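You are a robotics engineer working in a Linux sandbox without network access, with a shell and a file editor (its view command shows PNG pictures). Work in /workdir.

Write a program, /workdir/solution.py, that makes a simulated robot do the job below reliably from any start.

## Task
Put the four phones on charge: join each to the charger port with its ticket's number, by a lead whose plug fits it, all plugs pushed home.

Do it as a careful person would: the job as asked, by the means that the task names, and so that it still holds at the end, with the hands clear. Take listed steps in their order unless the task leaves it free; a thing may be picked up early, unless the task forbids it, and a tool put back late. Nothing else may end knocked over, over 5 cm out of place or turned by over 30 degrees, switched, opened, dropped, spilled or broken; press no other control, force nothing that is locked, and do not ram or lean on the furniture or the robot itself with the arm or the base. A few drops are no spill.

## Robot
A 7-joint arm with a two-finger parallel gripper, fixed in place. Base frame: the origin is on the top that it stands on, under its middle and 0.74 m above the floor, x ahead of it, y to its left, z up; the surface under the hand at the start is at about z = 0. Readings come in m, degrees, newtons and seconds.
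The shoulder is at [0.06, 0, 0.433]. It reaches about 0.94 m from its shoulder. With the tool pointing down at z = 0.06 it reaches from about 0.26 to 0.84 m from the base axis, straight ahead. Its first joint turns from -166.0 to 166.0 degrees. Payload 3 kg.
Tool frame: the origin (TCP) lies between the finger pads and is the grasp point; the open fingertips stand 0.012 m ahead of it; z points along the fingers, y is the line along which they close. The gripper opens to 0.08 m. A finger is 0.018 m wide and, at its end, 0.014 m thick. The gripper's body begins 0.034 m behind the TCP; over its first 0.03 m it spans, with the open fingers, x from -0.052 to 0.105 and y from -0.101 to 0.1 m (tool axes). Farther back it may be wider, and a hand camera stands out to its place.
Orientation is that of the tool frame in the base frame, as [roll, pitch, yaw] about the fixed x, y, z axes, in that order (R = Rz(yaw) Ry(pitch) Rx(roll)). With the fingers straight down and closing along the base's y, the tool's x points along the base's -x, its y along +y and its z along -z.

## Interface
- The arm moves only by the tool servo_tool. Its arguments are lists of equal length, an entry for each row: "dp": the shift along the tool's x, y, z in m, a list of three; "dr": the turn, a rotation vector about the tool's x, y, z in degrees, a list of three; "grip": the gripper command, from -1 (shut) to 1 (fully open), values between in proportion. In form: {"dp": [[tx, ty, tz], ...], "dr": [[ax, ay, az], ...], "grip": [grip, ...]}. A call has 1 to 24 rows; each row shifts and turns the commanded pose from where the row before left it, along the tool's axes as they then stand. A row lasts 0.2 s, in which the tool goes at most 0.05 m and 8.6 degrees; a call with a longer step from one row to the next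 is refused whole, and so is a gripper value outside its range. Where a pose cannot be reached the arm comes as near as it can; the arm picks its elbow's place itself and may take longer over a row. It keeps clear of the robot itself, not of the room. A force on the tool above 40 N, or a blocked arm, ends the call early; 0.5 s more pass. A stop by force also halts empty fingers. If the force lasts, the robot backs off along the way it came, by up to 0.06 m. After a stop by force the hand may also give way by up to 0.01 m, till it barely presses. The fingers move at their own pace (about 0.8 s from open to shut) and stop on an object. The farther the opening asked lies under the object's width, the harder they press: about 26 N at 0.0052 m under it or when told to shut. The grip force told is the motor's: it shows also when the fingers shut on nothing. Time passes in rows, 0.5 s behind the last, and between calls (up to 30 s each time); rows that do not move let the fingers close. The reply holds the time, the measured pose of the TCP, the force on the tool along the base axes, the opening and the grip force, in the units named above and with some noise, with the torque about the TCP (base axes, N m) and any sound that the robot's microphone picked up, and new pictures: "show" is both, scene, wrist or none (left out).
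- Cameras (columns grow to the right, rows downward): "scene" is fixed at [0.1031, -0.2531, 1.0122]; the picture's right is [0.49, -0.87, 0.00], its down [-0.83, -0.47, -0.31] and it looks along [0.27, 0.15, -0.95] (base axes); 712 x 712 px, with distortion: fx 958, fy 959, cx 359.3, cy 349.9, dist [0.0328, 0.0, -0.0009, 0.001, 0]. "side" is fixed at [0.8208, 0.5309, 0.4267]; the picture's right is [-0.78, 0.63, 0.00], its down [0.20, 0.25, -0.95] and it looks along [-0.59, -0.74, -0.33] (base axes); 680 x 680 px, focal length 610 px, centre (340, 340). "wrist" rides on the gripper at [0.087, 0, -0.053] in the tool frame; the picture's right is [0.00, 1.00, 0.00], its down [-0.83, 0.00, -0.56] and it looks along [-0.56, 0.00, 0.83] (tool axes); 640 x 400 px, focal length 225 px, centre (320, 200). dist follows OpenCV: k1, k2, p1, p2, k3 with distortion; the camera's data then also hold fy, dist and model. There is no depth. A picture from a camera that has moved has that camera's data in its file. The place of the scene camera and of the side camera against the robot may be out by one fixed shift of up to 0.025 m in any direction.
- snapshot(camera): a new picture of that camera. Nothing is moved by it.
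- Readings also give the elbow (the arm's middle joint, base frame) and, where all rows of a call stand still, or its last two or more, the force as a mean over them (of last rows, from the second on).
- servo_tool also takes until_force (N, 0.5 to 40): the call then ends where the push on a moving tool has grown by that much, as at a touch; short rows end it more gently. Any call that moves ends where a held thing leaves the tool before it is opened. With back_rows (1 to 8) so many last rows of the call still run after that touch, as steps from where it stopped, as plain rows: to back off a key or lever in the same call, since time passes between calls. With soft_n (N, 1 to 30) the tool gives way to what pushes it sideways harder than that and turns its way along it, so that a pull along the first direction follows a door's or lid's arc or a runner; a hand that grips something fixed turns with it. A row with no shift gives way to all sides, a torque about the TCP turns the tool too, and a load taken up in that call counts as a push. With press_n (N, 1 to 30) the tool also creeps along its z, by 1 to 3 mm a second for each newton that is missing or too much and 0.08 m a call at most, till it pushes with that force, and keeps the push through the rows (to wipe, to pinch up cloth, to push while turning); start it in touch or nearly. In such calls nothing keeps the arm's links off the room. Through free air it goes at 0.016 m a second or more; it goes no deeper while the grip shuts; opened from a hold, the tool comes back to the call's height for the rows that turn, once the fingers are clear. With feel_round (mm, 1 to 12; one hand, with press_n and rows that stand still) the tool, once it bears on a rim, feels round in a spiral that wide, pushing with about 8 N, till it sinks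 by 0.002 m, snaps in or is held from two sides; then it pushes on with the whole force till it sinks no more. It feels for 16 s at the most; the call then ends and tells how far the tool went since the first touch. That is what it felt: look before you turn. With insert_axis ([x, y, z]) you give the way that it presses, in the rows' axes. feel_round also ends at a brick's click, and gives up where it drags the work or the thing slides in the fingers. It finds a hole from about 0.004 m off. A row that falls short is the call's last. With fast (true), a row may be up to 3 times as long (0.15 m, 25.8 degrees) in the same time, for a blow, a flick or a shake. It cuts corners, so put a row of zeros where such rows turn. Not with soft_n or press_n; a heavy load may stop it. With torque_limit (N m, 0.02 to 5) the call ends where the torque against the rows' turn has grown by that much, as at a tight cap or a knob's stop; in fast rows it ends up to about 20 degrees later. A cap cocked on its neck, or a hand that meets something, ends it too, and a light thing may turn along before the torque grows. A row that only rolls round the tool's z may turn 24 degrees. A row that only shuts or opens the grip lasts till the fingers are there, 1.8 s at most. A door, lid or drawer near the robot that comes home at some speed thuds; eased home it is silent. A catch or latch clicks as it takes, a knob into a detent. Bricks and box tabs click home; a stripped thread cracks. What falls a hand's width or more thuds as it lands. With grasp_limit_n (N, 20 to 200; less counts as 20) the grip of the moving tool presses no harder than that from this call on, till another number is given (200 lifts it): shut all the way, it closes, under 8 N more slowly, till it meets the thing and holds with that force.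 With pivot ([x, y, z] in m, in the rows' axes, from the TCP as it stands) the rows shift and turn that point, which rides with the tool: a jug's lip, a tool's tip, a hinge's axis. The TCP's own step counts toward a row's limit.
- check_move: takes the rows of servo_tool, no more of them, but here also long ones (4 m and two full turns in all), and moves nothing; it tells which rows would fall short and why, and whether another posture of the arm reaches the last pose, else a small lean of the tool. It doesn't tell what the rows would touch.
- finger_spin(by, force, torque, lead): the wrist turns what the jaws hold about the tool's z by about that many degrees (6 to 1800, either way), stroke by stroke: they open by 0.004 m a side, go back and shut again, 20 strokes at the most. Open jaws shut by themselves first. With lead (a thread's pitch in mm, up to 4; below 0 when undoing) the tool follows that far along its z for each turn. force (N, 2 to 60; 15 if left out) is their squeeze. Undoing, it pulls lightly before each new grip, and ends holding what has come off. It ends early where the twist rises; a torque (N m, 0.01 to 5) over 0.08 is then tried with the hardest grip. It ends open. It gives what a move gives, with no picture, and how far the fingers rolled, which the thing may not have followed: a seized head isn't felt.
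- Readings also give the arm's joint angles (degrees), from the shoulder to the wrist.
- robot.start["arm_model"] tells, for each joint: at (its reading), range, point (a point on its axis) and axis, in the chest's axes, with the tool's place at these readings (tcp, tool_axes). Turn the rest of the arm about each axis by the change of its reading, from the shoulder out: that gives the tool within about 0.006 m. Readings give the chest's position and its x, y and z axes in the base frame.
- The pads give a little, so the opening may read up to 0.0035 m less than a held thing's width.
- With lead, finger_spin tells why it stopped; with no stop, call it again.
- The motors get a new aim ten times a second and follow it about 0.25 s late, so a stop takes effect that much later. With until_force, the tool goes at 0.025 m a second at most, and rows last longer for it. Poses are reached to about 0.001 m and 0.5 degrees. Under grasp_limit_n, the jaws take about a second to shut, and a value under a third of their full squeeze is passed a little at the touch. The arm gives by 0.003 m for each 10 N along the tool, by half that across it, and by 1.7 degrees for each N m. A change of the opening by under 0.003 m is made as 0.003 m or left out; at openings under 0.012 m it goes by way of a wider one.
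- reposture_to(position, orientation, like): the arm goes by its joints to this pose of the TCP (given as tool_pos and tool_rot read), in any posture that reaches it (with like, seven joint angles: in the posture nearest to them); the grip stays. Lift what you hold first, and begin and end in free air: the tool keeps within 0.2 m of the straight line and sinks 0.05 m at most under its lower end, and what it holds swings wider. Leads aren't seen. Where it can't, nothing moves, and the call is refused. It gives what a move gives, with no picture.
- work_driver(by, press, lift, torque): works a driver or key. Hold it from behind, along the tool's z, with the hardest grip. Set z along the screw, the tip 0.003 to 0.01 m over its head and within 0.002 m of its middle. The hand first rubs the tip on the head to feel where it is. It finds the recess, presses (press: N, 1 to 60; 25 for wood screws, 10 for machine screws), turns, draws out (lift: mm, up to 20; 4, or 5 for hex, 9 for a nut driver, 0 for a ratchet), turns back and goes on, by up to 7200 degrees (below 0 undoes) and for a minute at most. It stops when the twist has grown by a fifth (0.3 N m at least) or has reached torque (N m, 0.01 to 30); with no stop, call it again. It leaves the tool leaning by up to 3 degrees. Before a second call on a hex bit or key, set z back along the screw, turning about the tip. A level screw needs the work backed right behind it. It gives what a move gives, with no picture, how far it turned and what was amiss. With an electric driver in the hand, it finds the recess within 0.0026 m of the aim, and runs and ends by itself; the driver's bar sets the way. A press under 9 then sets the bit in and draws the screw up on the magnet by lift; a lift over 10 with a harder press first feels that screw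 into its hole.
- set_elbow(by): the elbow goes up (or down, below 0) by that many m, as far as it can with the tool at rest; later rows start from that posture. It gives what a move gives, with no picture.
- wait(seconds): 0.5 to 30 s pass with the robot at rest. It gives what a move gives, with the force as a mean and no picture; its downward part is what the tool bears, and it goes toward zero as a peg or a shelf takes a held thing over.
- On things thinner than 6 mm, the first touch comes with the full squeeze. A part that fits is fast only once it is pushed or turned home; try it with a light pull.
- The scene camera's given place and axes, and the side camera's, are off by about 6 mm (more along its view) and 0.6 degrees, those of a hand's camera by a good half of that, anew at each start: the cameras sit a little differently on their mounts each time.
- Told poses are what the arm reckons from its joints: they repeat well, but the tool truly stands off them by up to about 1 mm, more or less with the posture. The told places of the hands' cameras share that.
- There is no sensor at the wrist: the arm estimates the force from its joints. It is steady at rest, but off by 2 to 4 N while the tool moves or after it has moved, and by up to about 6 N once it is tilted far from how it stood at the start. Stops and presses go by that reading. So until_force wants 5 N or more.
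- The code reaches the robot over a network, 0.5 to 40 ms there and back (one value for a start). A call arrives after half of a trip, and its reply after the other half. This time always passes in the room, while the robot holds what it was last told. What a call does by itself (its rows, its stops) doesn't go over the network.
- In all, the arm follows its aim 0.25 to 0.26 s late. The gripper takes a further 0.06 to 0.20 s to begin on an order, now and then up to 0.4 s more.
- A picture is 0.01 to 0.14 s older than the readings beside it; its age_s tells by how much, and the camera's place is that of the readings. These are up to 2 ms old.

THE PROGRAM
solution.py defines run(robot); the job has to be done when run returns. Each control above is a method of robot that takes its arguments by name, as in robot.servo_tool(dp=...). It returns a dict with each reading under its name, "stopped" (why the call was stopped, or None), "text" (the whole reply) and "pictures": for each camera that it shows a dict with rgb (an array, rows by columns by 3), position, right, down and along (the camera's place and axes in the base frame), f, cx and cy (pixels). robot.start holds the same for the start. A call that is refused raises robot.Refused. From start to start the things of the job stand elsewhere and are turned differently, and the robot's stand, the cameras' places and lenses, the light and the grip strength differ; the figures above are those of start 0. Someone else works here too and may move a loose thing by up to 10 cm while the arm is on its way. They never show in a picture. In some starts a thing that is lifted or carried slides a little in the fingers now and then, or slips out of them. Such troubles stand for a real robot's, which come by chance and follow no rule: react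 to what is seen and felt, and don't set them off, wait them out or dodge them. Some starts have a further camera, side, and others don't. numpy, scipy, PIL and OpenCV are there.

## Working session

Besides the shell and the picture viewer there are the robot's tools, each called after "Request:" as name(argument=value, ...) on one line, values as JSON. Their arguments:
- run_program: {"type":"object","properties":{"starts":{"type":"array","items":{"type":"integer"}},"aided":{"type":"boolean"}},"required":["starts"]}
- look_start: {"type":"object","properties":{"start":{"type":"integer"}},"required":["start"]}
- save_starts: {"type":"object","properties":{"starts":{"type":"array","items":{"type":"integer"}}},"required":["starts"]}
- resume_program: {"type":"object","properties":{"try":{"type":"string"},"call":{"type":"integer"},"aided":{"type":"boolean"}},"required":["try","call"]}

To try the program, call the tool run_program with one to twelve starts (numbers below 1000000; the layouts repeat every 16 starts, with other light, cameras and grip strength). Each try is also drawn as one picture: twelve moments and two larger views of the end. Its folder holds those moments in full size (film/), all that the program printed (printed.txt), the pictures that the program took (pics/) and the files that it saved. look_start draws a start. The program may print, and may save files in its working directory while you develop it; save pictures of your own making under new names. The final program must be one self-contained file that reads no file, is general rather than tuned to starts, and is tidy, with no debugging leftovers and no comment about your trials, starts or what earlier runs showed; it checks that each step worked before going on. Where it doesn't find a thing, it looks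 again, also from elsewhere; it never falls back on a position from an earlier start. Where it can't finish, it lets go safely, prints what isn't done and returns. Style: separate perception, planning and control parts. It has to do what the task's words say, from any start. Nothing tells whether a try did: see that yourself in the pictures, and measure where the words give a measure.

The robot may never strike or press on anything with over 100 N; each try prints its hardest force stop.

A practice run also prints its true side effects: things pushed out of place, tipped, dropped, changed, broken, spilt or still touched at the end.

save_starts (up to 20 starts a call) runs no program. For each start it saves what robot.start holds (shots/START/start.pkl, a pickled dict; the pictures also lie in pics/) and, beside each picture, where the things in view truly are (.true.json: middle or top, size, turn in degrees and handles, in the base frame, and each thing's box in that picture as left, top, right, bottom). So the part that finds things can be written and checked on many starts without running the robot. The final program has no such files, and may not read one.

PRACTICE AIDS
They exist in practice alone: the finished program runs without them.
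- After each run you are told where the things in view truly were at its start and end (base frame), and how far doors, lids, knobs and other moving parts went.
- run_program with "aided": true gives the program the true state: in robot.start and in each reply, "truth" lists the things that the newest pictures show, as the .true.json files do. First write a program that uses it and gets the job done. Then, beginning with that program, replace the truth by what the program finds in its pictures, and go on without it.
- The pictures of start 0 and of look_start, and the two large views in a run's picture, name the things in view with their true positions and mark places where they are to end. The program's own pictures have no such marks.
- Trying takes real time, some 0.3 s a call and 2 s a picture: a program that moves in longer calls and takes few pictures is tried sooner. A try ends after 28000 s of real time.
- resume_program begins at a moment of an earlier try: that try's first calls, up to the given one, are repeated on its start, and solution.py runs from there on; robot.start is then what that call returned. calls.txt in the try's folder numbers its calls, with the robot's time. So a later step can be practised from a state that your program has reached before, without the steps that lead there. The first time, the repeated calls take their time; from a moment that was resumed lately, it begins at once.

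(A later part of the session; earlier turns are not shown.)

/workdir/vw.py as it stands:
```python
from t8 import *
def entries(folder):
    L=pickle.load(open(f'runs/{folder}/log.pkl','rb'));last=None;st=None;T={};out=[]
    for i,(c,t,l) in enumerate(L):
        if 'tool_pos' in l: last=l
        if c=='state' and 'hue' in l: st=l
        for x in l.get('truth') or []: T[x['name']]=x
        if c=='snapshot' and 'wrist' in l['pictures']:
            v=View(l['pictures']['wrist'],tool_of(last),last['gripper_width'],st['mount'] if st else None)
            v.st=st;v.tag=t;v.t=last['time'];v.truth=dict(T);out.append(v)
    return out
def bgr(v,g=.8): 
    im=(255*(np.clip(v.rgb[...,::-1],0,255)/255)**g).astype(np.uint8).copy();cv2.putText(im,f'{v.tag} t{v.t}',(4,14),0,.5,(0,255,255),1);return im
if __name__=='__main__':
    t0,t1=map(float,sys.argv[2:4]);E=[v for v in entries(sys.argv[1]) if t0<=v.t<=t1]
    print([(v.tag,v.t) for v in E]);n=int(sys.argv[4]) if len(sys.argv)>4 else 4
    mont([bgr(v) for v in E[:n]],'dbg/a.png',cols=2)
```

```bash
cd /workdir && cat src/h_job.py
```

```text
# ======================================================================================
# The job
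# ======================================================================================

class GiveUp(Exception):
    """The job can't go on."""


TRAVEL_HEIGHT = 0.105
EMPTY = 0.0011
PECKS = 14


class Job:
    def __init__(self, robot):
        self.robot, self.arm = robot, Arm(robot)
        self.rack = self.hue = self.ground = None
        self.phones, self.ends = [], []

    @property
    def taken(self):
        return [end.sits_in for end in self.ends if end.sits_in]

    # ---- Getting about and looking

    def route(self, goal):
        """Up, across and down to the goal."""
        here = self.arm.aim
        return [pose.shifted(Z * (TRAVEL_HEIGHT - pose.p[2])) for pose in (here, goal)
                if pose.p[2] < TRAVEL_HEIGHT - 0.005] + [goal]

    def untwist(self):
        """Brings the empty hand up over the middle of the mat, and the arm into its plain posture."""
        here = self.arm.aim
        if here.p[2] < 0.19:
            self.arm.move(here.shifted(Z * (0.2 - here.p[2])))
        self.arm.untwist(Pose(self.rack((0.04, 0.1, 0.26)), hand_axes(heading_of(-self.rack.R[:, 1]), 10.0)))

    def travel(self, *options):
        """Brings the empty hand to the first of the poses that can be reached; tells whether there was one."""
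        for again in (False, True):
            if again or (self.rack and self.arm.is_twisted and self.arm.aim.p[2] > 0.19):
                self.untwist()
            for goal in options:
                if self.arm.can_reach(*self.route(goal)) and self.arm.move(*self.route(goal), rest=1):
                    return True
            if not (self.rack and self.arm.is_twisted):
                break
        return False

    def look_from(self, at, yaw=0.0, lean=34.0):
        """A picture from a place in the rack frame, or from as near to it as the arm gets."""
        self.arm.gap = FULL_OPENING
        pose = self.rack * camera_pose(at, yaw - 90.0, lean)
        inward = unit((0.5, 0.0, 0.3) - pose.p)
        self.travel(*(pose.shifted(inward * back) for back in (0.0, 0.03, 0.06, 0.1, 0.16)))
        return self.arm.look()

    def look_at_mat(self, x, y, height, end=None):
        view = self.look_from((x, y, height))
        mat = MatView(view, self.hue, end and end.colour, [other.colour for other in self.ends])
        self.ground.update(mat)
        return mat

    def plugs_in(self, mat, kinds):
        seats = [socket.seat(self.rack)(-X * BODY_LENGTH / 2) for socket in self.taken]
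        shadows = [mat.view.on_level(mat.view.project(seat), 0.004) for seat in seats]
        return [plug for plug in find_plugs(mat, self.rack, kinds)
                if all(np.linalg.norm(plug.middle - shadow) > 0.014 for shadow in shadows)]

    # ---- Taking stock

    def find_rack(self):
        pictures = self.robot.start["pictures"]
        views = (View(pictures[name]) for name in ("wrist", "scene", "side") if name in pictures)
        for view in itertools.chain(views, self.wide_views()):
            rack = spot_rack(view)
            if rack is not None:
                self.rack = rack
                rack = spot_rack(self.look_from((0.0, -0.02, 0.26)))
            if rack is not None:
                self.rack = rack
                return
        raise GiveUp("the charger was not found")

    def wide_views(self):
        for azimuth in (0, 35, -35, 70, -70):
            if self.travel(camera_pose(turn(Z, azimuth) @ (0.42, 0.0, 0.45), azimuth + 180.0, 34.0)):
                yield self.arm.look()
                yield View(self.robot.snapshot(camera="scene")["pictures"]["scene"])

    def read_rack(self):
        """Measures the rack and the camera's mount, and returns the phones' sockets and their ports."""
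        views, sides = [self.arm.look()], {}
        for shift in (0.0, 0.025, -0.02):
            views.append(self.look_from((0.1 + shift, -0.04, 0.2 + shift), -60.0, 25.0))
            views.append(self.look_from((-0.04 - shift, -0.04, 0.2 + shift), 30.0, 25.0))
            for side in (-1, 1):
                sides[side] = self.socket_view(side * 0.157, shift)
                views.append(sides[side])
            self.rack, self.arm.mount, count, error = fit_rack(views, self.rack)
            numbers = match_tickets(views, self.rack)
            sockets = [read_socket(sides[np.sign(x)], self.rack, x) for x, _ in CRADLES]
            if count >= 14 and error < 0.2 and numbers is not None and all(sockets):
                phones = [Socket(f"the phone with ticket {number + 1}", kind, np.array([x, 0.0, SOCKET_Z]))
                          for number, (kind, x) in zip(numbers, sockets)]
                return phones, [Socket(f"port {number + 1}", WIDE, np.array([PORT_X[number], 0.0, PORT_Z]))
                                for number in numbers]
        raise GiveUp("the tickets or the sockets could not be read")

    def socket_view(self, x, shift=0.0):
        return self.look_from((np.clip(x, -0.11, 0.14), 0.1 + shift, 0.17 + abs(shift)), 0.0, 52.0)

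    def roll_for(self, socket):
        """The least roll of the hand with which it gets to a socket."""
        if any(self.can_serve(socket, body_grip(lean)) for lean in (8, 20, 32)):
            return 0.0
        away = -np.sign(self.rack.R[0, 0])
        return next((away * roll for roll in (22, 28, 32, 35) if self.can_serve(socket, tail_grip(away * roll))), away * 38)

    def can_serve(self, socket, grip):
        """Whether the hand, standing at grip in a plug's frame, can push that plug into the socket."""
        return self.arm.can_reach(*self.route((socket.seat(self.rack) * grip).shifted(-X * 0.002)))

    def find_leads(self):
        views = [self.look_from((x, 0.1, 0.26)) for x in (0.17, -0.1)]
        self.hue, self.ground = mat_hue(views, self.rack), Ground(self.rack)
        mats, plugs, ends = [MatView(view, self.hue) for view in views], [], None
        further = (self.look_at_mat(x, y, 0.22) for y in (0.07, 0.19) for x in (-0.17, 0.04, 0.25))
        for count, mat in enumerate(itertools.chain(mats, further)):
            self.ground.update(mat)
            plugs += [plug for plug in self.plugs_in(mat, KINDS) if plug.quality > 0.78]
            ends = sort_into_leads(plugs, [phone.kind for phone in self.phones])
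            if count and ends and all(end.seen and end.other.seen for end in ends):
                break
        if not ends:
            raise GiveUp("a fitting lead was not found for every phone")
        return ends

    def find(self, end):
        """A fresh close view of a loose plug: the view and the plug, or two Nones."""
        places = [(x, y, 0.24) for y in (0.09, 0.2) for x in (-0.15, 0.04, 0.22)]
        if end.seen:
            last = self.rack.inverse()(end.seen.middle)
            places.sort(key=lambda place: np.hypot(place[0] - last[0], place[1] - last[1]))
            places.insert(0, (last[0], last[1] + 0.01, 0.19))
        for _ in range(9):
            if not places:
                break
            x, y, height = places.pop(0)
            mat = self.look_at_mat(x, y, height, end)
            if plug := self.spot(end, mat):
                end.seen, found = plug, self.rack.inverse()(plug.middle)
                if height < 0.2 and np.hypot(found[0] - x, found[1] + 0.01 - y) < 0.035:
                    return mat, plug
                places.insert(0, (found[0], found[1] + 0.01, 0.19))
        return None, None

    def spot(self, end, mat):
        """The plug in a view that is most likely this end, lying flat or on its edge."""
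        colours = [other.colour for other in self.ends]
        plugs = [plug for plug in self.plugs_in(mat, end.kinds())
                 if min(colours, key=lambda colour: np.linalg.norm(colour - plug.colour)) is end.colour
                 and plug.kind.name == end.kind.name and (plug.kind is end.kind or plug.quality > 0.82)]
        return max(plugs, key=lambda plug: plug.quality + 0.1 * (plug.kind is end.kind), default=None)

    def follow_cord(self, end, cord):
        """Moves the camera along a cord from its first points; yields each view, the cord so far and its stretch."""
        station = 6
        while station - 3 < len(cord):
            x, y, _ = self.rack.inverse()(cord[min(station, len(cord) - 1)])
            mat = self.look_at_mat(x, y, 0.19, end)
            cord = trace_cord(mat, cord[:max(station - 6, 2)], end.colour)
            yield mat, cord, (station - 6, station + 6)
            station += 12

    def review(self):
        """Looks at the plugs that should be home, and counts as loose those that are not; tells if all were."""
        doubted = [end for end in self.ends if end.sits_in]
        for aside, out in ((0.0, 0.02), (0.03, 0.01), (-0.03, 0.03)):
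            view = None
            for end in sorted(doubted, key=lambda end: end.sits_in.place[0]):
                x = end.sits_in.place[0]
                if view is None or x > station + 0.055:
                    station = x + 0.04
                    view = self.look_from((station + aside, out, 0.2))
                mat = MatView(view, self.hue, end.colour, [other.colour for other in self.ends])
                if is_home(mat, end.kind, end.sits_in.seat(self.rack)):
                    doubted.remove(end)
        for end in doubted:
            end.seen, end.sits_in = Plug(end.kind, end.sits_in.seat(self.rack).nudged([-0.04, 0, 0, 0, 0, 0])), None
        return not doubted

    # ---- Taking up and laying down

    def touch_mat(self, hand):
        """Lowers the hand from above this pose till the fingertips touch; gives the height of the touch over it."""
        self.arm.move(hand.shifted(Z * 0.0065), step=0.015)
        self.arm.push(-Z * 0.013, 5.5, step=0.0007)
        return self.arm.pose.p[2] - hand.p[2]

    def take(self, end, grip, widest, clearance):
        """Closes the fingers just over the mat; gives how far over it if they hold something, else None."""
        self.arm.gap = grip.opening
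        if self.arm.move(*self.route(grip.hand.shifted(Z * 0.03))):
            level = self.touch_mat(grip.hand)
            if level < 0.0024:
                self.arm.shift(Z * clearance)
                self.arm.set_fingers(0.0)
                if EMPTY < self.arm.opening < widest:
                    end.misses.clear()
                    return self.arm.pose.p[2] - grip.hand.p[2] - level
        end.misses.append(grip.hand.p)
        self.let_go(grip.opening)
        return None

    def first_in_reach(self, grips):
        return next((grip for grip in grips if self.arm.can_reach(*self.route(grip.hand))), None)

    def let_go(self, opening, way=Z):
        """Opens the fingers a little and rises so high that a cord caught on them slides off."""
        self.arm.set_fingers(opening)
        clear = self.arm.aim.shifted(way * 0.025)
        for height, outward in ((0.21, 0.0), (0.21, 0.06), (0.12, 0.06)):
            top = clear.shifted(Z * (height - clear.p[2]) + X * outward)
            if self.arm.can_reach(clear, top):
                self.arm.move(clear, top, step=0.03)
                return
        self.arm.move(clear)

    def holds(self, width):
        return self.arm.opening > EMPTY and abs(self.arm.opening - width) < 0.002

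    def pick(self, end, grip):
        """Takes a plug off the mat; gives its pose in the tool frame, or None."""
        clearance = self.take(end, grip, end.kind.width + 0.004, TOUCH_GAP if grip.width > 0.006 else 0.0005)
        if clearance is None:
            return None
        hand = self.arm.aim
        plug = hand * grip.held
        self.ground.forget(plug([(x, 0, 0) for x in np.arange(-0.045, 0.011, 0.011)]), 0.012)
        self.arm.move(hand.shifted(Z * 0.01), hand.shifted(Z * 0.04 - plug.R[:, 0] * 0.015), step=0.012)
        return grip.held.shifted(-hand.R.T @ Z * clearance)

    def lay_down(self, end, held):
        """Lays the plug in the fingers on a clear part of the mat, pointing more toward the rack."""
        here = self.arm.aim
        heading = heading_of((here * held).R[:, 0])
        swing = np.clip(wrap(heading_of(-self.rack.R[:, 1]) - heading), -80, 80)
        facing, lean = heading_of(np.cross(Z, here.R[:, 1])), np.degrees(np.arcsin(here.R[2, 0]))
        behind = (here * held)(-X * BODY_LENGTH / 2) - here.p
        height = max(here.p[2], 0.06)
        up = here.shifted(Z * (height - here.p[2]) + self.rack.R[:, 1] * max(0.06 - self.rack.inverse()(here.p)[1], 0))
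        spots = self.ground.free_spots(end, end.seen.middle)
        for spot, share in itertools.product(spots, (1.0, 0.5, 0.0)):
            hand = hand_on_mat(spot - turn(Z, swing * share) @ behind, facing + swing * share, lean)
            over = hand.shifted(Z * (height - hand.p[2]) - turn(Z, heading + swing * share)[:, 0] * 0.015)
            if (abs(wrist_turn(hand)) < WRIST_RANGE and has_room(hand, 0.026, self.rack, self.taken)
                    and self.arm.can_reach(up, over, hand)):
                self.arm.move(up, over, step=0.025)
                self.touch_mat(hand.shifted(Z * 0.002))
                break
        else:
            self.arm.move(up)
            self.arm.push(-Z * height, 5.5, step=0.001)
        end.seen = Plug(end.kind, self.arm.pose * held)
        self.let_go(self.arm.opening + 0.01)

    def find_pinch(self, end, plug):
        """The cord of a loose plug, from as near the plug as it can be followed, and the best pinch on it."""
        if plug:
            start = cord_stub(plug.pose)
        else:
            other = end.other.sits_in.seat(self.rack) if end.other.sits_in else getattr(self.find(end.other)[1], "pose", None)
            if other is None:
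                return None, None
            *_, (_, whole, _) = self.follow_cord(end, cord_stub(other))
            start = whole[-5:15:-1]
        for mat, cord, stretch in itertools.islice(self.follow_cord(end, start), 4):
            grips = cord_grips(mat, cord, stretch, self.rack, self.taken, end.most_clutter())
            if grip := self.first_in_reach(end.untried(grips)[:12]):
                return cord, grip
        return None, None

    def tow(self, end, plug):
        """Draws a plug that can't be taken as it lies (or, with None, isn't in sight) to a better place by its cord."""
        cord, grip = self.find_pinch(end, plug)
        if grip is None or self.take(end, grip, 0.0075, 0.0005) is None:
            return
        chain = np.vstack([plug.middle if plug else cord[0], cord[:grip.along + 1]]) * (1, 1, 0) + Z * 0.002
        self.ground.forget(cord[:grip.along + 8], 0.006)
        self.ground.forget(np.linspace(chain[1], 2 * chain[0] - chain[1], 5), 0.012)
        slack = (CORD_LENGTH - grip.along * CORD_STEP if plug else (len(cord) - grip.along) * CORD_STEP) - 0.06
        ahead = unit(cord[grip.along - 2] - cord[grip.along])
        askew = wrap(heading_of(-self.rack.R[:, 1]) - heading_of(ahead))
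        swing = np.clip(askew - np.clip(askew, -30, 30), -70, 70) if len(chain) <= STIFF_STEPS else 0.0
        start = self.arm.aim
        raised = start.shifted(Z * 0.03 - ahead * 0.015)
        for spot, lying in self.ground.tows(end, chain, swing, slack):
            hand = Pose(np.array([spot[0], spot[1], start.p[2] + 0.003]), turn(Z, swing) @ start.R)
            path = [raised, hand.shifted(Z * 0.025 + unit(lying - spot) * 0.02), hand]
            if (has_room(hand, 0.02, self.rack, self.taken) and abs(wrist_turn(hand)) < WRIST_RANGE
                    and self.arm.can_reach(*path)):
                self.arm.move(*path[:2], hand.shifted(Z * 0.003), step=0.015)
                end.seen = Plug(end.kind, level_pose(lying, heading_of(lying - spot)))
                break
        self.let_go(0.016)

    # ---- Plugging

    def carry(self, held, socket):
        """Brings the plug in the fingers to a place in front of a socket; gives two views of it, or None."""
        gate = socket.seat(self.rack).nudged([-0.05, 0, 0, 0, 0, 0]) * held.inverse()
        here, out = self.arm.aim, self.rack.R[:, 1]
        low = min(hand(HAND_POINTS)[:, 2].min() - hand.p[2] for hand in (here, gate))
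        height = max(0.062, 0.055 - low)
        away = out * max(0.07 - self.rack.inverse()(here.p)[1], 0.0)
        for aside, rise in ((0.0, 0.0), (0.07, 0.0), (0.07, 0.05)):
            up, over = (hand.shifted(Z * (height + rise - hand.p[2])) for hand in (here, gate))
            path = [up, up.shifted(away + X * aside), over.shifted(out * 0.012)]
            if self.arm.can_reach(*path, over, gate):
                views = [self.arm.look() for legs in (path, [over.shifted(-out * 0.012)])
                         if self.arm.move(*legs, step=0.025, swing=6.0, rest=1)]
                return views if len(views) == 2 else None
        return None

    def measure_held(self, end, held, socket, views):
        """The plug's pose in the fingers, with as much of its roll as the hand can make up for at the socket."""
        roll = 0.0 if end.kind is ROUND or socket.roll else held_roll(views, end.kind, held)
        for share in (1.0, 0.8, 0.6, 0.4) if abs(roll) > 2.5 else ():
            rolled = held * Pose(np.zeros(3), turn(X, roll * share))
            hand = socket.seat(self.rack) * rolled.inverse()
            if has_room(hand, end.kind.width, self.rack, self.taken, 0.001) and self.arm.can_reach(hand):
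                return rolled
        return held

    def plug_in(self, end, held, socket):
        """Feels for the socket with light pecks, the first on the face beside it; tells whether the plug went home."""
        arm, seat, width, length = self.arm, socket.seat(self.rack), self.arm.opening, end.kind.tip_length
        inward, search, faces = seat.R[:, 0], SocketSearch(), []

        def tip():
            return (seat.inverse() * arm.pose * held)(X * length)

        def hand_at(depth, aside, up):
            return seat.nudged([depth - length, aside, up, 0, 0, 0]) * held.inverse()

        arm.heard("snap")
        path = [hand_at(-0.012, 0.0034, tip()[2]), hand_at(-0.012, 0.0034, 0.0), hand_at(-0.007, 0.0034, 0.0)]
        for _ in range(PECKS):
            if not arm.move(*path, step=0.012) or not self.holds(width):
                break
            if not arm.push(inward * (length + 0.018), 8.0, step=0.0015):
                break
            touch = tip()
            if not faces or touch[0] < np.median(faces) + 0.0009:
                faces.append(touch[0])
            elif self.push_home(inward, lambda: tip()[0] - np.median(faces) - length):
                socket.place[0] = self.rack.inverse()((arm.pose * held).p)[0]
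                return True
            search.missed(touch[1:])
            clear = np.median(faces) - 0.003
            path = [arm.aim.shifted(inward * (clear - tip()[0])), hand_at(clear, *search.best())]
        arm.shift(-inward * (tip()[0] + 0.025), step=0.01)
        return False

    def push_home(self, inward, depth):
        """Pushes till the plug has snapped in and is home; depth() is below zero while it isn't."""
        snapped = False
        for force in (17.0, 20.0, 23.0):
            before = depth()
            self.arm.push(inward * (force / 2000 + 0.003 - before), force)
            just_snapped = self.arm.heard("snap")
            snapped = snapped or just_snapped
            if (snapped and depth() > -0.0005) or (depth() - before < 0.0005 and not just_snapped):
                break
        return snapped and depth() > -0.0012

    def deliver(self, end, held, socket):
        """Carries the plug in the fingers to a socket and plugs it in, or else lays it down again."""
        width = self.arm.opening
        views = self.carry(held, socket)
        if views and self.holds(width) and self.plug_in(end, self.measure_held(end, held, socket, views), socket):
            end.sits_in = socket
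            self.let_go(max(width, 0.009) + 0.005, unit(-self.arm.aim.R[:, 2] + self.rack.R[:, 1] * 0.05))
        elif self.arm.opening > EMPTY:
            self.lay_down(end, held)
        else:
            end.seen = Plug(end.kind, self.arm.pose * held)
            self.let_go(0.02)

    def draw_out(self, end):
        """Takes a plug out of a socket by its strain relief, with the hand rolled as its own socket needs it.

        Gives the plug's pose in the tool frame, or None.
        """
        seat = end.sits_in.seat(self.rack)
        hand = seat * tail_grip(end.socket.roll)
        self.arm.gap = 0.02
        if not self.travel(hand.shifted(-hand.R[:, 2] * 0.025)):
            return None
        self.arm.move(hand, step=0.008)
        self.arm.set_fingers(0.0)
        if not 0.003 < self.arm.opening < 0.0065:
            self.let_go(0.02, -hand.R[:, 2])
            self.review()
            return None
        held = self.arm.pose.inverse() * seat
        self.arm.move(hand.shifted(-seat.R[:, 0] * 0.03), step=0.004)
        self.arm.heard("pop")
        end.sits_in = None
        return held

    def bring_on(self, end, socket):
        """Takes a loose plug to a socket if it can be gripped well enough, and else moves it to where it can."""
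        mat, plug = self.find(end)
        grips = end.untried(plug_grips(mat, plug, self.rack, self.taken, end.most_clutter())) if plug else []
        grip = self.first_in_reach(grip for grip in grips[:20]
                                   if not grip.width or self.can_serve(socket, grip.held.inverse()))
        if grip is None:
            self.tow(end, plug)
        elif held := self.pick(end, grip):
            if grip.width and plug.kind is end.kind and self.holds(grip.width - 0.0006):
                self.deliver(end, held, socket)
            else:
                self.lay_down(end, held)

    def advance(self, end):
        """Does the next thing that brings a plug nearer to its socket."""
        blocker = next((other for other in self.ends if other is not end and other.sits_in in end.socket.needs), None)
        if blocker:
            if held := self.draw_out(blocker):
                self.lay_down(blocker, held)
        elif end.sits_in:
            if held := self.draw_out(end):
                self.deliver(end, held, end.socket)
        else:
            self.bring_on(end, end.socket.helper or end.socket)

    def do(self):
        self.find_rack()
        self.phones, ports = self.read_rack()
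        leads = self.find_leads()
        for phone in self.phones:
            phone.roll = self.roll_for(phone)
        for phone in self.phones:
            if phone.roll:
                plan_help(phone, self.phones)
        self.ends = share_out(leads, self.phones, ports, self.rack)
        self.work()

    def work(self):
        """Goes on till all plugs are seen to be home, or the others have had all their turns."""
        while True:
            end = next_end(self.ends)
            if end is None and self.review():
                return
            if end:
                end.turns += 1
                self.advance(end)
            if self.arm.heard("pop"):
                self.review()

    def stand_clear(self):
        self.arm.set_fingers(max(self.arm.gap, 0.022))
        self.arm.shift(Z * max(0.2 - self.arm.aim.p[2], 0.01))


def run(robot):
    job = Job(robot)
    try:
        job.do()
    except (GiveUp, robot.Refused) as reason:
        print(f"Stopped: {reason}.")
    job.stand_clear()
    undone = [end.socket.name for end in job.ends if end.sits_in is not end.socket]
    if undone or not job.ends:
        print("Not done: no plug is home in " + (", ".join(undone) or "any socket") + ".")
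    else:
        print("All four phones are joined to their ports.")
```

```bash
cd /workdir && cat hr.py t26.py dev.py devlog.py sm.py rs.py vw2.py; ls runs | tail -30; ls runs/014_start51
```

```text
from t7 import *
import pickle,glob,os
def helds2(folder):
    L=pickle.load(open(f'runs/{folder}/log.pkl','rb'));last=None;pics=[];out=[]
    for i,(c,t,l) in enumerate(L):
        if 'tool_pos' in l: last=l
        if c=='snapshot' and t in('carry','measure_held'): 
            pics.append((l,last))
            if t=='measure_held': out[-1][0].append((l,last));pics=[]
        if c=='state' and t=='measure_held': out.append([pics[-2:],l]);pics=[]
    res=[]
    for pics,st in out:
        V=[View(l['pictures']['wrist'],tool_of(last),last['gripper_width'],st['mount']) for l,last in pics]
        k=KN[st['kind']];held=Pose(*st['held'])
        t=min((x for x in pics[-1][0]['truth'] if 'plug' in x['name']),key=lambda x:np.linalg.norm(np.array(x['centre'])-V[-1].tool.p))
        res.append(dict(f=folder,t0=pics[-1][1]['time'],V=V,k=k,held=held,t=t,w=pics[-1][1]['gripper_width'],seat=st['seat']))
    return res
if __name__=='__main__':
    from t8 import crop,draw
    D=[]
    for f in sorted(glob.glob('runs/01[2-9]_*')): D+=helds2(os.path.basename(f))
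    for d in D:
        for v in d['V']: v.rgb=v.rgb.astype(np.uint8)
    pickle.dump(D,open('dbg/held.pkl','wb'))
    print(len(D),D[0]['t'])
from hr import *
from t8 import crop,draw
D=pickle.load(open('dbg/held.pkl','rb'));ims=[]
for i,d in enumerate(D):
    for v in d['V']: v.rgb=v.rgb.astype(np.float32)
    if len(d['V'])<2 or d['k'] is ROUND or d['k'].name=='round' or d['seat'][0]<-.15: continue
    r=[held_roll(d['V'],d['k'],d['held'])]+[held_roll([v],d['k'],d['held']) for v in d['V']]
    h=1000*np.diff(d['t']['foot_top_z'])[0]
    if max(map(abs,r))>2.5: print(i,d['f'][-2:],d['t0'],d['t']['name'],'tilt',d['t']['tilt'],'h%.0f'%h,'w%.1f'%(d['w']*1000),np.array(r))
    if abs(r[0])>3 and len(ims)<16:
        for v in d['V']:
            im,fn=crop(v,v.tool*d['held'],d['k'],4);im=im[20:240,70:290].copy();cv2.putText(im,f'{i} {r[0]}',(4,14),0,.5,(0,255,255),1);ims.append(im)
mont(ims,'dbg/a.png',cols=6)
_run=run
def _fmt(a):
    if isinstance(a,End): return f'End({a.kind.name},{np.round(a.colour.astype(float)).astype(int).tolist()})'
    if isinstance(a,Socket): return a.name.replace('the phone with ticket','phone')
    if isinstance(a,Plug): return f'Plug({a.kind.name},{np.round(a.middle,4).tolist()},{heading_of(a.pose.R[:,0]):.0f},q{a.quality:.2f})'
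    if isinstance(a,Pose): return f'P{np.round(a.p*1000,1).tolist()}'
    if isinstance(a,Grip): return f'Grip(lean {a.lean},h{heading_of(np.cross(Z,a.hand.R[:,1])):.0f},'+(f'along {a.along}' if a.held is None else f'at {a.held.inverse().p[0]*1000:.0f}'+'M'*(not a.width))+f',cost {a.cost:.1f})'
    if isinstance(a,(list,tuple)): return '['+','.join(_fmt(x) for x in a[:8])+']'
    if isinstance(a,(float,np.floating)): return f'{a:.4f}'
    if isinstance(a,MatView): return 'mat'
    return str(a)[:60]
def _dump(j):
    S=[e.socket for e in j.ends];ix=lambda s:None if s is None else S.index(s)
    return dict(covered=j.ground.covered.copy(),sockets=[(s.name,s.kind.name,s.place.copy(),s.roll,ix(s.helper),[ix(n) for n in s.needs]) for s in S],
        ends=[(e.colour,e.seen and (e.seen.pose.p,e.seen.pose.R),j.ends.index(e.other),ix(e.sits_in),e.turns) for e in j.ends])
def _load(j,st):
    K={k.name:k for k in KINDS};d=st['job'];j.rack=Pose(*st['rack']);j.hue=st['hue'];j.arm.mount=st['mount'];j.ground=Ground(j.rack);j.ground.covered=d['covered']
    S=[Socket(n,K[k],p,r) for n,k,p,r,_,_ in d['sockets']]
    for s,x in zip(S,d['sockets']): s.helper=None if x[4] is None else S[x[4]];s.needs=tuple(S[i] for i in x[5])
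    j.ends=[End(c,s.kind,p and Plug(s.kind,Pose(*p)),None,s,None if i is None else S[i],t) for s,(c,p,_,i,t) in zip(S,d['ends'])]
    for e,x in zip(j.ends,d['ends']): e.other=j.ends[x[2]]
    j.phones=[s for s in S if s.kind is not WIDE]
def run(robot):
    if 'RESUME' in globals():
        def do(self):
            _load(self,_pickle.loads(RESUME));self.arm.gap=self.arm.opening
            (globals().get('experiment') or Job.work)(self)
        Job.do=do
    r=Logged(robot);state=[]
    def wrapm(name):
        f=getattr(Job,name)
        def g(self,*a):
            if name=='measure_held': self._dbg=None
            old=r.tag;r.tag=name
            if name in('advance','tow','lay_down'): r.pr('>>',name,_fmt(a),'call',r.n,'t',self.arm.reading['time'])
            if name in ('measure_held','plug_in'): r.log.append(('state',name,dict(kind=a[0].kind.name,held=(a[1].p,a[1].R),hue=self.hue,mount=self.arm.mount,rack=(self.rack.p,self.rack.R),seat=a[2].place.copy() if len(a)>2 else None)))
            if name=='advance': r.log.append(('state',name,dict(hue=self.hue,mount=self.arm.mount,rack=(self.rack.p,self.rack.R),call=r.n,job=_dump(self),end=self.ends.index(a[0]))))
            out=f(self,*a);r.tag=old
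            if name not in('advance','tow','lay_down','carry') or (name=='carry' and out is None): r.pr('<<',name,_fmt(a) if name in('roll_for','take') else '','=',_fmt(out) if name!='measure_held' else 'roll %.1f'%np.degrees(Rotation.from_matrix(a[1].R.T@out.R).as_rotvec()[0]))
            return out
        setattr(Job,name,g)
    for n in 'find_rack read_rack find_leads roll_for find touch_mat take lay_down tow carry measure_held plug_in draw_out advance review untwist'.split(): wrapm(n)
    try: _run(r)
    finally:
        for _,_,l in r.log:
            for c,p in list((l.get('pictures') or {}).items()):
                if c!='wrist': del l['pictures'][c]
        r.save()
import pickle as _pickle
class Logged:
    def __init__(s,robot):
        s.r=robot;s.start=robot.start;s.Refused=robot.Refused;s.log=[('start','',robot.start)];s.tag='';s.txt=[];s.npic=0;s.n=0
    def pr(s,*a): s.txt.append(' '.join(map(str,a)))
    def __getattr__(s,name):
        f=getattr(s.r,name)
        def call(**k):
            l=f(**k);s.n+=1
            if name=='check_move':
                s.lastcheck=l['text'];return l
            s.log.append((name,s.tag,l))
            if 'tool_pos' in l and name!='snapshot':
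                s.pr(s.n,s.tag,'t',l['time'],l['tool_pos'],l['tool_rot'],'F',l['wrist_force'],'w',l['gripper_width'],l.get('heard') or '',(l['stopped'] or '')[:70])
            else: s.pr(s.n,s.tag,name)
            return l
        return call
    def truth(s,name):
        for _,_,l in s.log[::-1]:
            for t in l.get('truth') or []:
                if t['name']==name: return t
    def save(s):
        _pickle.dump(s.log,open('log.pkl','wb'));open('log.txt','w').write('\n'.join(s.txt)+'\n')
import sys,re
for f in sys.argv[1:]:
    print('==',f);line=''
    for l in open(f'runs/{f}/log.txt'):
        l=l.strip()
        if l.startswith('>> advance'):
            print(line);m=re.match(r'>> advance \[End\((\w+),(.*)\)\] call (\d+) t (.*)',l);line=f'{m[3]} t{float(m[4]):.0f} {m[1]}{m[2]}:'
        elif l.startswith('>>'): line+=' '+l.split()[1].upper()
        elif l.startswith('<< find '): line+=' '+(re.sub(r'.*Plug\(\w+,\[(.*), [\d.]+\],(.*)\)\]',r'(\1 \2)',l) if 'Plug' in l else 'NOTFOUND')
        elif l.startswith('<< take'): line+=' '+re.sub(r'<< take .*Grip\(lean (.*),cost.*= (.*)',r'take[\1]=\2',l)
        elif l.startswith('<< plug_in'): line+=' in='+l.split()[-1]
        elif l.startswith('<< measure_held') and 'roll 0.0' not in l and 'roll -0.0' not in l: line+=' '+l.split('= ')[-1]
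        elif l.startswith('<< draw_out'): line+=' out'+('=None' if 'None' in l else '')
        elif l.startswith('<< review'): line+=' review='+l.split()[-1]
        elif l.startswith('<< untwist'): line+=' untwist'
        elif l.startswith('<< carry'): line+=' carry=False'
        elif l.startswith('<< roll_for') and '0.0000' not in l.split()[-1][:6]: line+=' '+l[3:]
        elif 'passed its limit' in l or 'blocked' in l: line+=' !!FORCE(%s %s)'%tuple(l.split()[:2])
        elif (' pop' in l and 'draw_out' not in l) or 'thud' in l: line+=' !!SOUND(%s)'%' '.join(l.split()[:2]+l.split()[-1:])
        elif 'left the' in l or 'slid' in l: line+=' !!SLIP(%s)'%l.split()[0]
    print(line)
import sys,pickle,os
L=pickle.load(open(f'runs/{sys.argv[1]}/log.pkl','rb'))
st=[l for c,t,l in L if c=='state' and l.get('call')==int(sys.argv[2])][0]
open('resume_state.py','w').write('RESUME='+repr(pickle.dumps(st))+'\n')
os.system('python3 build.py devlog.py dev.py resume_state.py '+' '.join(sys.argv[3:]))
from vw import *
f=sys.argv[1];ts=list(map(float,sys.argv[2:]));E=entries(f)
mont([cv2.resize(bgr(min(E,key=lambda v:abs(v.t-t))),None,fx=.8,fy=.8,interpolation=cv2.INTER_AREA) for t in ts],'dbg/a.png',cols=3)
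007_start16
007_start17
007_start19
007_start25
007_start26
007_start28
008_start20
009_start16
009_start19
009_start20
009_start26
010_start16
010_start19
010_start20
011_start19
012_start33
012_start38
012_start46
013_start48
013_start50
013_start51
013_start53
013_start54
013_start56
013_start57
013_start61
014_start48
014_start51
014_start54
014_start61
calls.txt
film
film.png
log.pkl
log.txt
pics
printed.txt
solution.py
```

```bash
cd /workdir && OMP_NUM_THREADS=1 python3 sm.py runs/014_start51 runs/014_start54 2>&1 | cut -c1-220
```

```text
== runs/014_start51
Traceback (most recent call last):
  File "/workdir/sm.py", line 4, in <module>
    for l in open(f'runs/{f}/log.txt'):
             ~~~~^^^^^^^^^^^^^^^^^^^^^
FileNotFoundError: [Errno 2] No such file or directory: 'runs/runs/014_start51/log.txt'
```

```bash
cd /workdir && OMP_NUM_THREADS=1 python3 sm.py 014_start51 014_start54 2>&1 | cut -c1-260
```

```text
== 014_start51
 roll_for [phone 2] = -38.0000
32 t19 wide[14, -6]: (0.4067, 0.2028 -87,q0.98) take[8,h-87,at -16]=0.0013 in=True
56 t60 wide[12, -4]: (0.3042, 0.1638 -114,q0.98) take[8,h-114,at -16]=0.0010 in=True
80 t89 wide[10, -12]: (0.3023, 0.2277 -111,q0.98) take[8,h-111,at -16]=0.0009 in=True
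104 t117 flat[10, -12]: (0.2496, 0.2482 -112,q0.99) take[8,h-112,at -16]=0.0008 in=True
128 t150 flat[10, -12]: out in=True
147 t175 flat[14, -6]: untwist (0.4713, 0.1741 -40,q0.97) take[8,h-54,at -34]=0.0000 roll 12.0 in=True
173 t207 round[12, -4]: (0.2308, 0.1526 -85,q0.91) TOW take[6,h-103,along 12]=0.0000
196 t232 round[12, -4]: NOTFOUND TOW
229 t257 round[12, -4]: (0.3443, 0.1353 -128,q0.59) take[20,h-86,at -17M]=0.0037 LAY_DOWN !!SOUND(255 lay_down pop) review=False
270 t292 wide[12, -4]: (0.2541, 0.1361 -102,q0.91) !!FORCE(280 touch_mat) take[20,h-102,at 5M]=0.0011 LAY_DOWN
290 t316 wide[12, -4]: (0.3345, 0.1705 -63,q0.96) take[8,h-35,at -16]=0.0010 LAY_DOWN
308 t338 wide[12, -4]: untwist (0.3513, 0.1755 -45,q0.95) take[8,h-45,at -16]=0.0009 roll 13.4 in=False LAY_DOWN
362 t402 round[12, -4]: NOTFOUND TOW (0.3462, 0.1816 -44,q0.96) take[6,h143,along 10]=None
407 t446 wide[6, -4]: untwist (0.6617, 0.0879 -56,q0.98) TOW take[6,h-55,along 8]=-0.0001
425 t467 wide[6, -4]: (0.6387, 0.148 -55,q0.99) take[8,h-55,at -16]=0.0009 in=True
449 t497 round[6, -4]: (0.7077, 0.1193 -55,q0.98) take[8,h-69,at -16]=0.0009 in=True
473 t525 wide[12, -4]: (0.3458, 0.1814 -43,q0.96) take[8,h-43,at -16]=0.0012 LAY_DOWN
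491 t547 wide[12, -4]: (0.3473, 0.1675 -44,q0.97) take[8,h-44,at -16]=0.0010 roll 14.2 in=False LAY_DOWN
544 t609 wide[12, -4]: (0.3868, 0.2445 -39,q0.91) take[8,h-39,at -16]=0.0012 LAY_DOWN
568 t639 wide[12, -4]: untwist (0.3693, 0.2983 -13,q0.97) take[8,h-13,at -16]=0.0009 LAY_DOWN
587 t665 round[12, -4]: NOTFOUND TOW (0.3713, 0.2943 -55,q0.96)
617 t693 round[12, -4]: NOTFOUND TOW (0.3714, 0.2945 -55,q0.96)
647 t721 round[12, -4]: NOTFOUND TOW (0.3712, 0.2946 -55,q0.95)
677 t750 round[12, -4]: NOTFOUND TOW (0.3713, 0.2946 -55,q0.95)
707 t778 wide[12, -4]: (0.3711, 0.2945 -55,q0.95) take[8,h-55,at -16]=0.0012 roll 14.4 in=False LAY_DOWN
741 t815 wide[12, -4]: untwist (0.383, 0.2817 -50,q0.96) take[8,h-50,at -16]=0.0007 LAY_DOWN
760 t839 wide[12, -4]: (0.3803, 0.2706 -62,q0.96) take[8,h-62,at -16]=0.0013 roll 16.5 in=False
811 t905 wide[12, -4]: untwist (0.3431, 0.1495 -99,q0.96) take[20,h-99,at -17]=0.0011 roll -8.5 !!FORCE(866 plug_in) in=False LAY_DOWN
880 t1000 round[12, -4]: NOTFOUND TOW (0.3448, 0.1763 -92,q0.96)
910 t1028 round[12, -4]: NOTFOUND TOW (0.3448, 0.176 -91,q0.95)
940 t1056 round[12, -4]: NOTFOUND TOW (0.3447, 0.1762 -92,q0.97)
970 t1085 round[12, -4]: NOTFOUND TOW (0.3448, 0.1762 -91,q0.97) review=True
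== 014_start54
 roll_for [phone 2] = -38.0000
35 t30 wide[11, -4]: (0.3432, 0.1841 -91,q0.97) take[8,h-91,at -16]=0.0009 in=True
59 t60 wide[14, -6]: (0.4015, 0.2058 -124,q0.96) take[8,h-124,at -16]=0.0011 in=True
83 t90 wide[10, -11]: (0.2125, 0.2484 -74,q0.98) take[20,h-74,at -17]=0.0006 roll -5.0 in=False LAY_DOWN
152 t189 wide[10, -11]: (0.3248, 0.2122 -52,q0.97) take[8,h-52,at -16]=0.0008 in=True
176 t218 flat[10, -11]: (0.1641, 0.2305 -157,q0.97) take[8,h175,at -16]=0.0009 LAY_DOWN
194 t245 flat[10, -11]: (0.3145, 0.239 -144,q0.92) take[8,h-144,at -16]=0.0012 LAY_DOWN
212 t268 flat[10, -11]: (0.3141, 0.2396 -138,q0.93) take[8,h-138,at -16]=0.0011 LAY_DOWN
230 t292 flat[10, -11]: (0.3169, 0.2376 -132,q0.97) take[8,h-132,at -16]=0.0006 LAY_DOWN
248 t314 wide[7, -5]: (0.5443, 0.1907 -61,q0.97) take[8,h-61,at -16]=0.0009 in=True
272 t341 round[7, -5]: (0.5985, 0.2298 -60,q0.95) take[8,h-60,at -16]=0.0010 in=True
296 t370 flat[10, -11]: (0.3127, 0.2411 -145,q0.95) take[8,h-145,at -16]=0.0007 roll -10.2 in=False LAY_DOWN
341 t427 flat[10, -11]: untwist (0.3227, 0.2398 -87,q0.82) take[8,h-87,at 7M]=0.0004 LAY_DOWN
359 t450 flat[10, -11]: (0.3216, 0.222 -85,q0.86) take[8,h-113,at -16]=0.0015 LAY_DOWN
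377 t471 flat[10, -11]: untwist (0.3236, 0.205 -76,q0.85) take[8,h-76,at -16]=None
389 t485 flat[10, -11]: (0.3258, 0.2043 -70,q0.84) take[8,h-70,at -5M]=0.0003 LAY_DOWN
406 t504 flat[10, -11]: (0.3207, 0.2004 -67,q0.84) take[8,h-67,at -16]=None
417 t516 flat[10, -11]: untwist (0.3227, 0.1994 -65,q0.83) take[8,h-65,at -5M]=0.0009 LAY_DOWN
435 t539 flat[10, -11]: (0.3229, 0.1935 -61,q0.85) take[8,h-61,at -16]=None
446 t551 round[11, -4]: (0.2855, 0.1846 -85,q0.88) take[8,h-85,at -16]=0.0006 in=True
470 t578 flat[14, -6]: untwist (0.4518, 0.1303 -109,q0.88) TOW take[6,h-56,along 30]=0.0000
497 t609 flat[14, -6]: (0.4514, 0.1083 -116,q0.82) TOW take[25,h-115,along 2]=None
513 t626 flat[14, -6]: (0.4516, 0.1083 -115,q0.83) TOW take[25,h-114,along 4]=0.0000
530 t645 flat[14, -6]: (0.5434, 0.1505 -125,q0.93) TOW take[6,h-59,along 14]=0.0000
550 t665 flat[14, -6]: (0.515, 0.173 -72,q0.92) take[8,h-72,at -34]=0.0002 roll 8.0 in=False LAY_DOWN
606 t735 flat[14, -6]: (0.5699, 0.1738 -89,q0.95) take[8,h-89,at -16]=0.0012 in=True review=True
```

View /workdir/runs/014_start51/film.png

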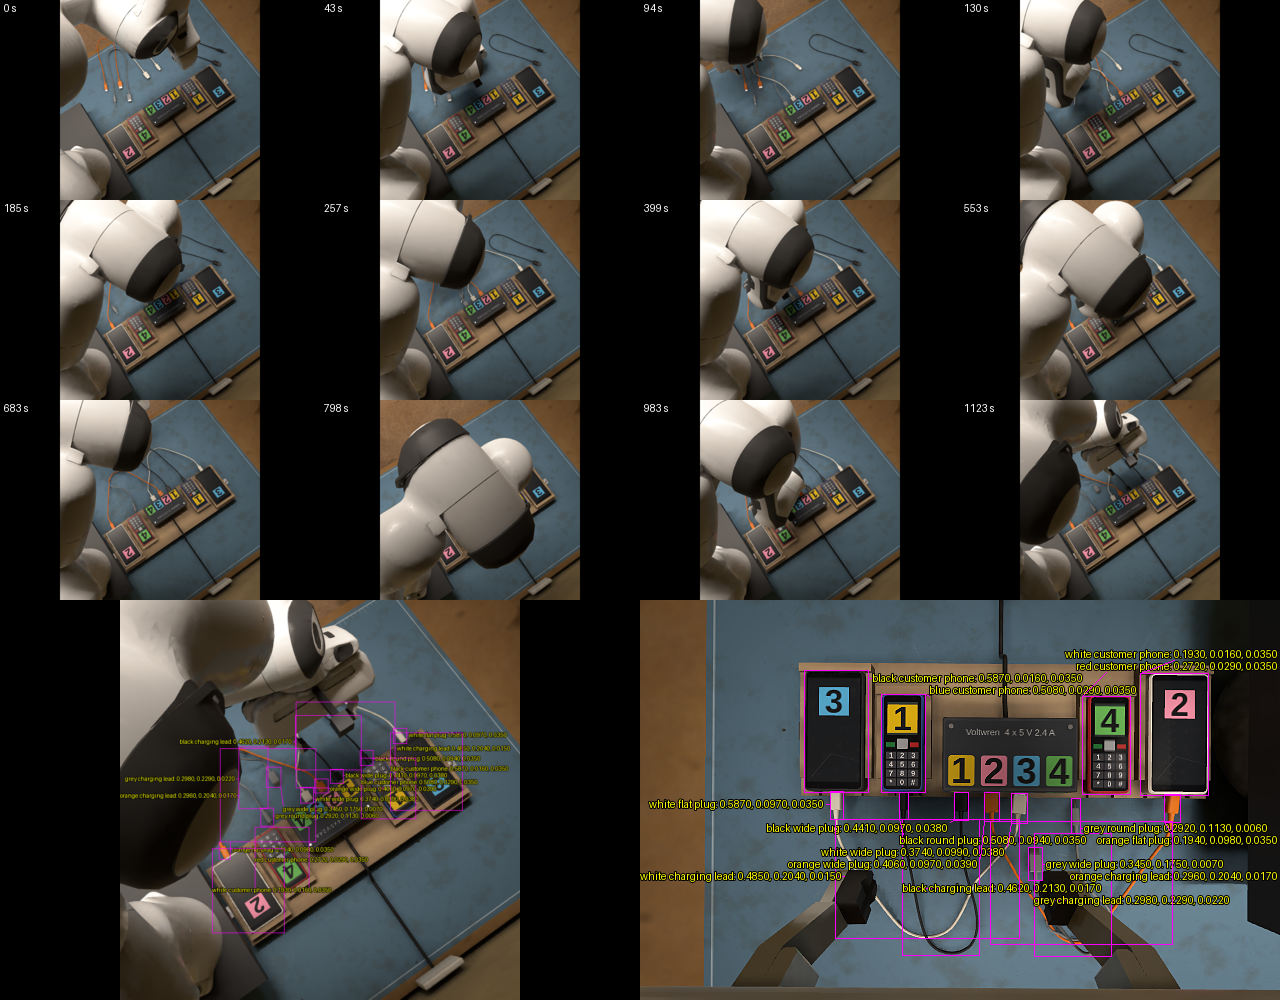

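```bash
cd /workdir && sed -n '/call 173 /,/call 270 /p' runs/014_start51/log.txt | cut -c1-170 | grep -v "^[0-9]* find t" | head -90; OMP_NUM_THREADS=1 python3 vw2.py 014_start51 211 215 235 238 262 275
```

```text
>> advance [End(round,[12, -4])] call 173 t 207.4
176 find snapshot
179 find snapshot
<< find  = [mat,Plug(round,[0.2308, 0.1526, 0.004],-85,q0.91)]
>> tow [End(round,[12, -4]),Plug(round,[0.2308, 0.1526, 0.004],-85,q0.91)] call 179 t 213.1
181 tow t 216.4 [0.2269, 0.2409, 0.0967] [-180.0, -34.4, -90.2] F [0.4, -1.3, 0.1] w 0.0798  
182 tow snapshot
184 tow t 218.2 [0.2397, 0.2996, 0.0974] [-180.0, -34.4, -90.2] F [0.5, -1.4, 0.1] w 0.0798  
185 tow snapshot
187 take t 220.5 [0.2312, 0.2289, 0.0426] [-180.0, -5.8, -102.4] F [-1.3, -0.4, 0.3] w 0.0139  
188 touch_mat t 221.4 [0.231, 0.2293, 0.0191] [179.9, -5.9, -102.8] F [-1.0, 0.3, 0.5] w 0.0139  
189 touch_mat t 224.4 [0.2311, 0.2299, 0.0133] [179.9, -5.8, -102.9] F [-1.1, -0.4, -0.1] w 0.0139  stopped in row 13: the force on the tool changed by as much as was ask
<< touch_mat  = 0.0004
190 take t 225.2 [0.2311, 0.2299, 0.0133] [179.9, -5.8, -102.8] F [-1.2, -0.4, -0.1] w 0.0139  
191 take t 226.1 [0.2311, 0.2299, 0.0133] [179.9, -5.8, -102.9] F [-1.2, -0.5, -0.3] w 0.0025  
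<< take [End(round,[12, -4]),Grip(lean 6,h-103,along 12,cost 1.2),0.0075,0.0005] = 0.0000
193 tow t 229.7 [0.3861, 0.206, 0.0204] [179.9, -5.8, -102.8] F [-1.3, -0.3, 0.8] w 0.0025  
194 tow t 230.6 [0.3861, 0.2061, 0.0205] [-180.0, -5.8, -102.8] F [-1.4, 0.4, 0.4] w 0.0163  
196 tow t 232.5 [0.3854, 0.207, 0.2097] [179.9, -5.8, -102.8] F [-0.2, 0.4, -1.2] w 0.0163  
>> advance [End(round,[12, -4])] call 196 t 232.5
199 find snapshot
202 find snapshot
205 find snapshot
208 find snapshot
211 find snapshot
214 find snapshot
217 find snapshot
220 find snapshot
223 find snapshot
<< find  = [None,None]
>> tow [End(round,[12, -4]),None] call 223 t 252.6
225 tow t 255.5 [0.3391, 0.1852, 0.0975] [-179.6, -34.0, -90.2] F [0.4, -1.2, -0.3] w 0.08  
226 tow snapshot
228 tow t 257.1 [0.3762, 0.2353, 0.0971] [179.8, -33.7, -89.9] F [0.7, -2.3, 0.3] w 0.08  
229 tow snapshot
>> advance [End(round,[12, -4])] call 229 t 257.1
232 find snapshot
235 find snapshot
238 find snapshot
241 find snapshot
<< find  = [mat,Plug(round,[0.3443, 0.1353, 0.004],-128,q0.59)]
243 take t 267.7 [0.345, 0.1407, 0.0444] [-179.7, -20.0, -86.2] F [-0.7, -1.1, -0.1] w 0.0306  
244 touch_mat t 268.6 [0.3457, 0.1406, 0.0208] [-179.6, -20.0, -86.3] F [-1.0, -0.2, 1.0] w 0.0306  
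245 touch_mat t 271.8 [0.3453, 0.1412, 0.0146] [-179.7, -19.9, -86.2] F [-0.6, -0.8, 0.0] w 0.0306  stopped in row 14: the force on the tool changed by as much as was ask
<< touch_mat  = 0.0002
246 take t 272.6 [0.3453, 0.1412, 0.0146] [-179.7, -19.9, -86.2] F [-0.7, -1.0, -0.3] w 0.0306  
247 take t 273.7 [0.3457, 0.1425, 0.0183] [-180.0, -20.4, -86.1] F [-1.7, 0.5, 8.9] w 0.0017  
<< take [End(round,[12, -4]),Grip(lean 20,h-86,at -17M,cost 12.4),0.0130,0.0005] = 0.0037
248 advance t 275.0 [0.3452, 0.1557, 0.0554] [-180.0, -20.4, -86.1] F [-0.2, -1.9, -2.9] w 0.0015  
>> lay_down [End(round,[12, -4]),P[11.2, 0.0, 19.0]] call 248 t 275.0
250 lay_down t 276.3 [0.2984, 0.1834, 0.0599] [179.7, -20.0, -89.8] F [1.1, -2.1, -0.9] w 0.0015  
251 touch_mat t 277.4 [0.2982, 0.1681, 0.0224] [-179.9, -20.2, -90.0] F [-0.1, -0.9, -0.7] w 0.0015  
252 touch_mat t 280.1 [0.2979, 0.1684, 0.0185] [-179.9, -20.2, -90.0] F [-1.5, -0.5, 1.0] w 0.0015  stopped in row 11: the force on the tool changed by as much as was ask
<< touch_mat  = 0.0021
253 lay_down t 281.0 [0.2979, 0.1684, 0.0185] [-179.9, -20.2, -90.0] F [-1.5, -0.3, -0.4] w 0.0116  
255 lay_down t 282.9 [0.2978, 0.1682, 0.2096] [-179.9, -20.1, -90.0] F [0.0, -1.8, -1.8] w 0.0118 pop 
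257 review t 284.4 [0.2331, 0.1479, 0.1071] [180.0, -34.2, -90.3] F [0.3, -1.9, -0.1] w 0.0794  
258 review snapshot
260 review t 286.1 [0.3792, 0.1484, 0.1077] [179.9, -34.3, -90.3] F [0.7, -2.1, -0.5] w 0.0794  
261 review snapshot
263 review t 288.6 [0.6273, 0.1494, 0.1078] [180.0, -33.9, -89.8] F [-0.9, -1.7, 0.3] w 0.0794  
264 review snapshot
266 review t 290.6 [0.4099, 0.1388, 0.1074] [-179.9, -33.8, -89.9] F [0.6, -1.8, -1.1] w 0.0794  
267 review snapshot
269 review t 292.0 [0.3495, 0.1583, 0.107] [-179.9, -33.8, -89.8] F [0.0, -1.9, -1.1] w 0.0794  
270 review snapshot
<< review  = False
>> advance [End(wide,[12, -4])] call 270 t 292.0
```

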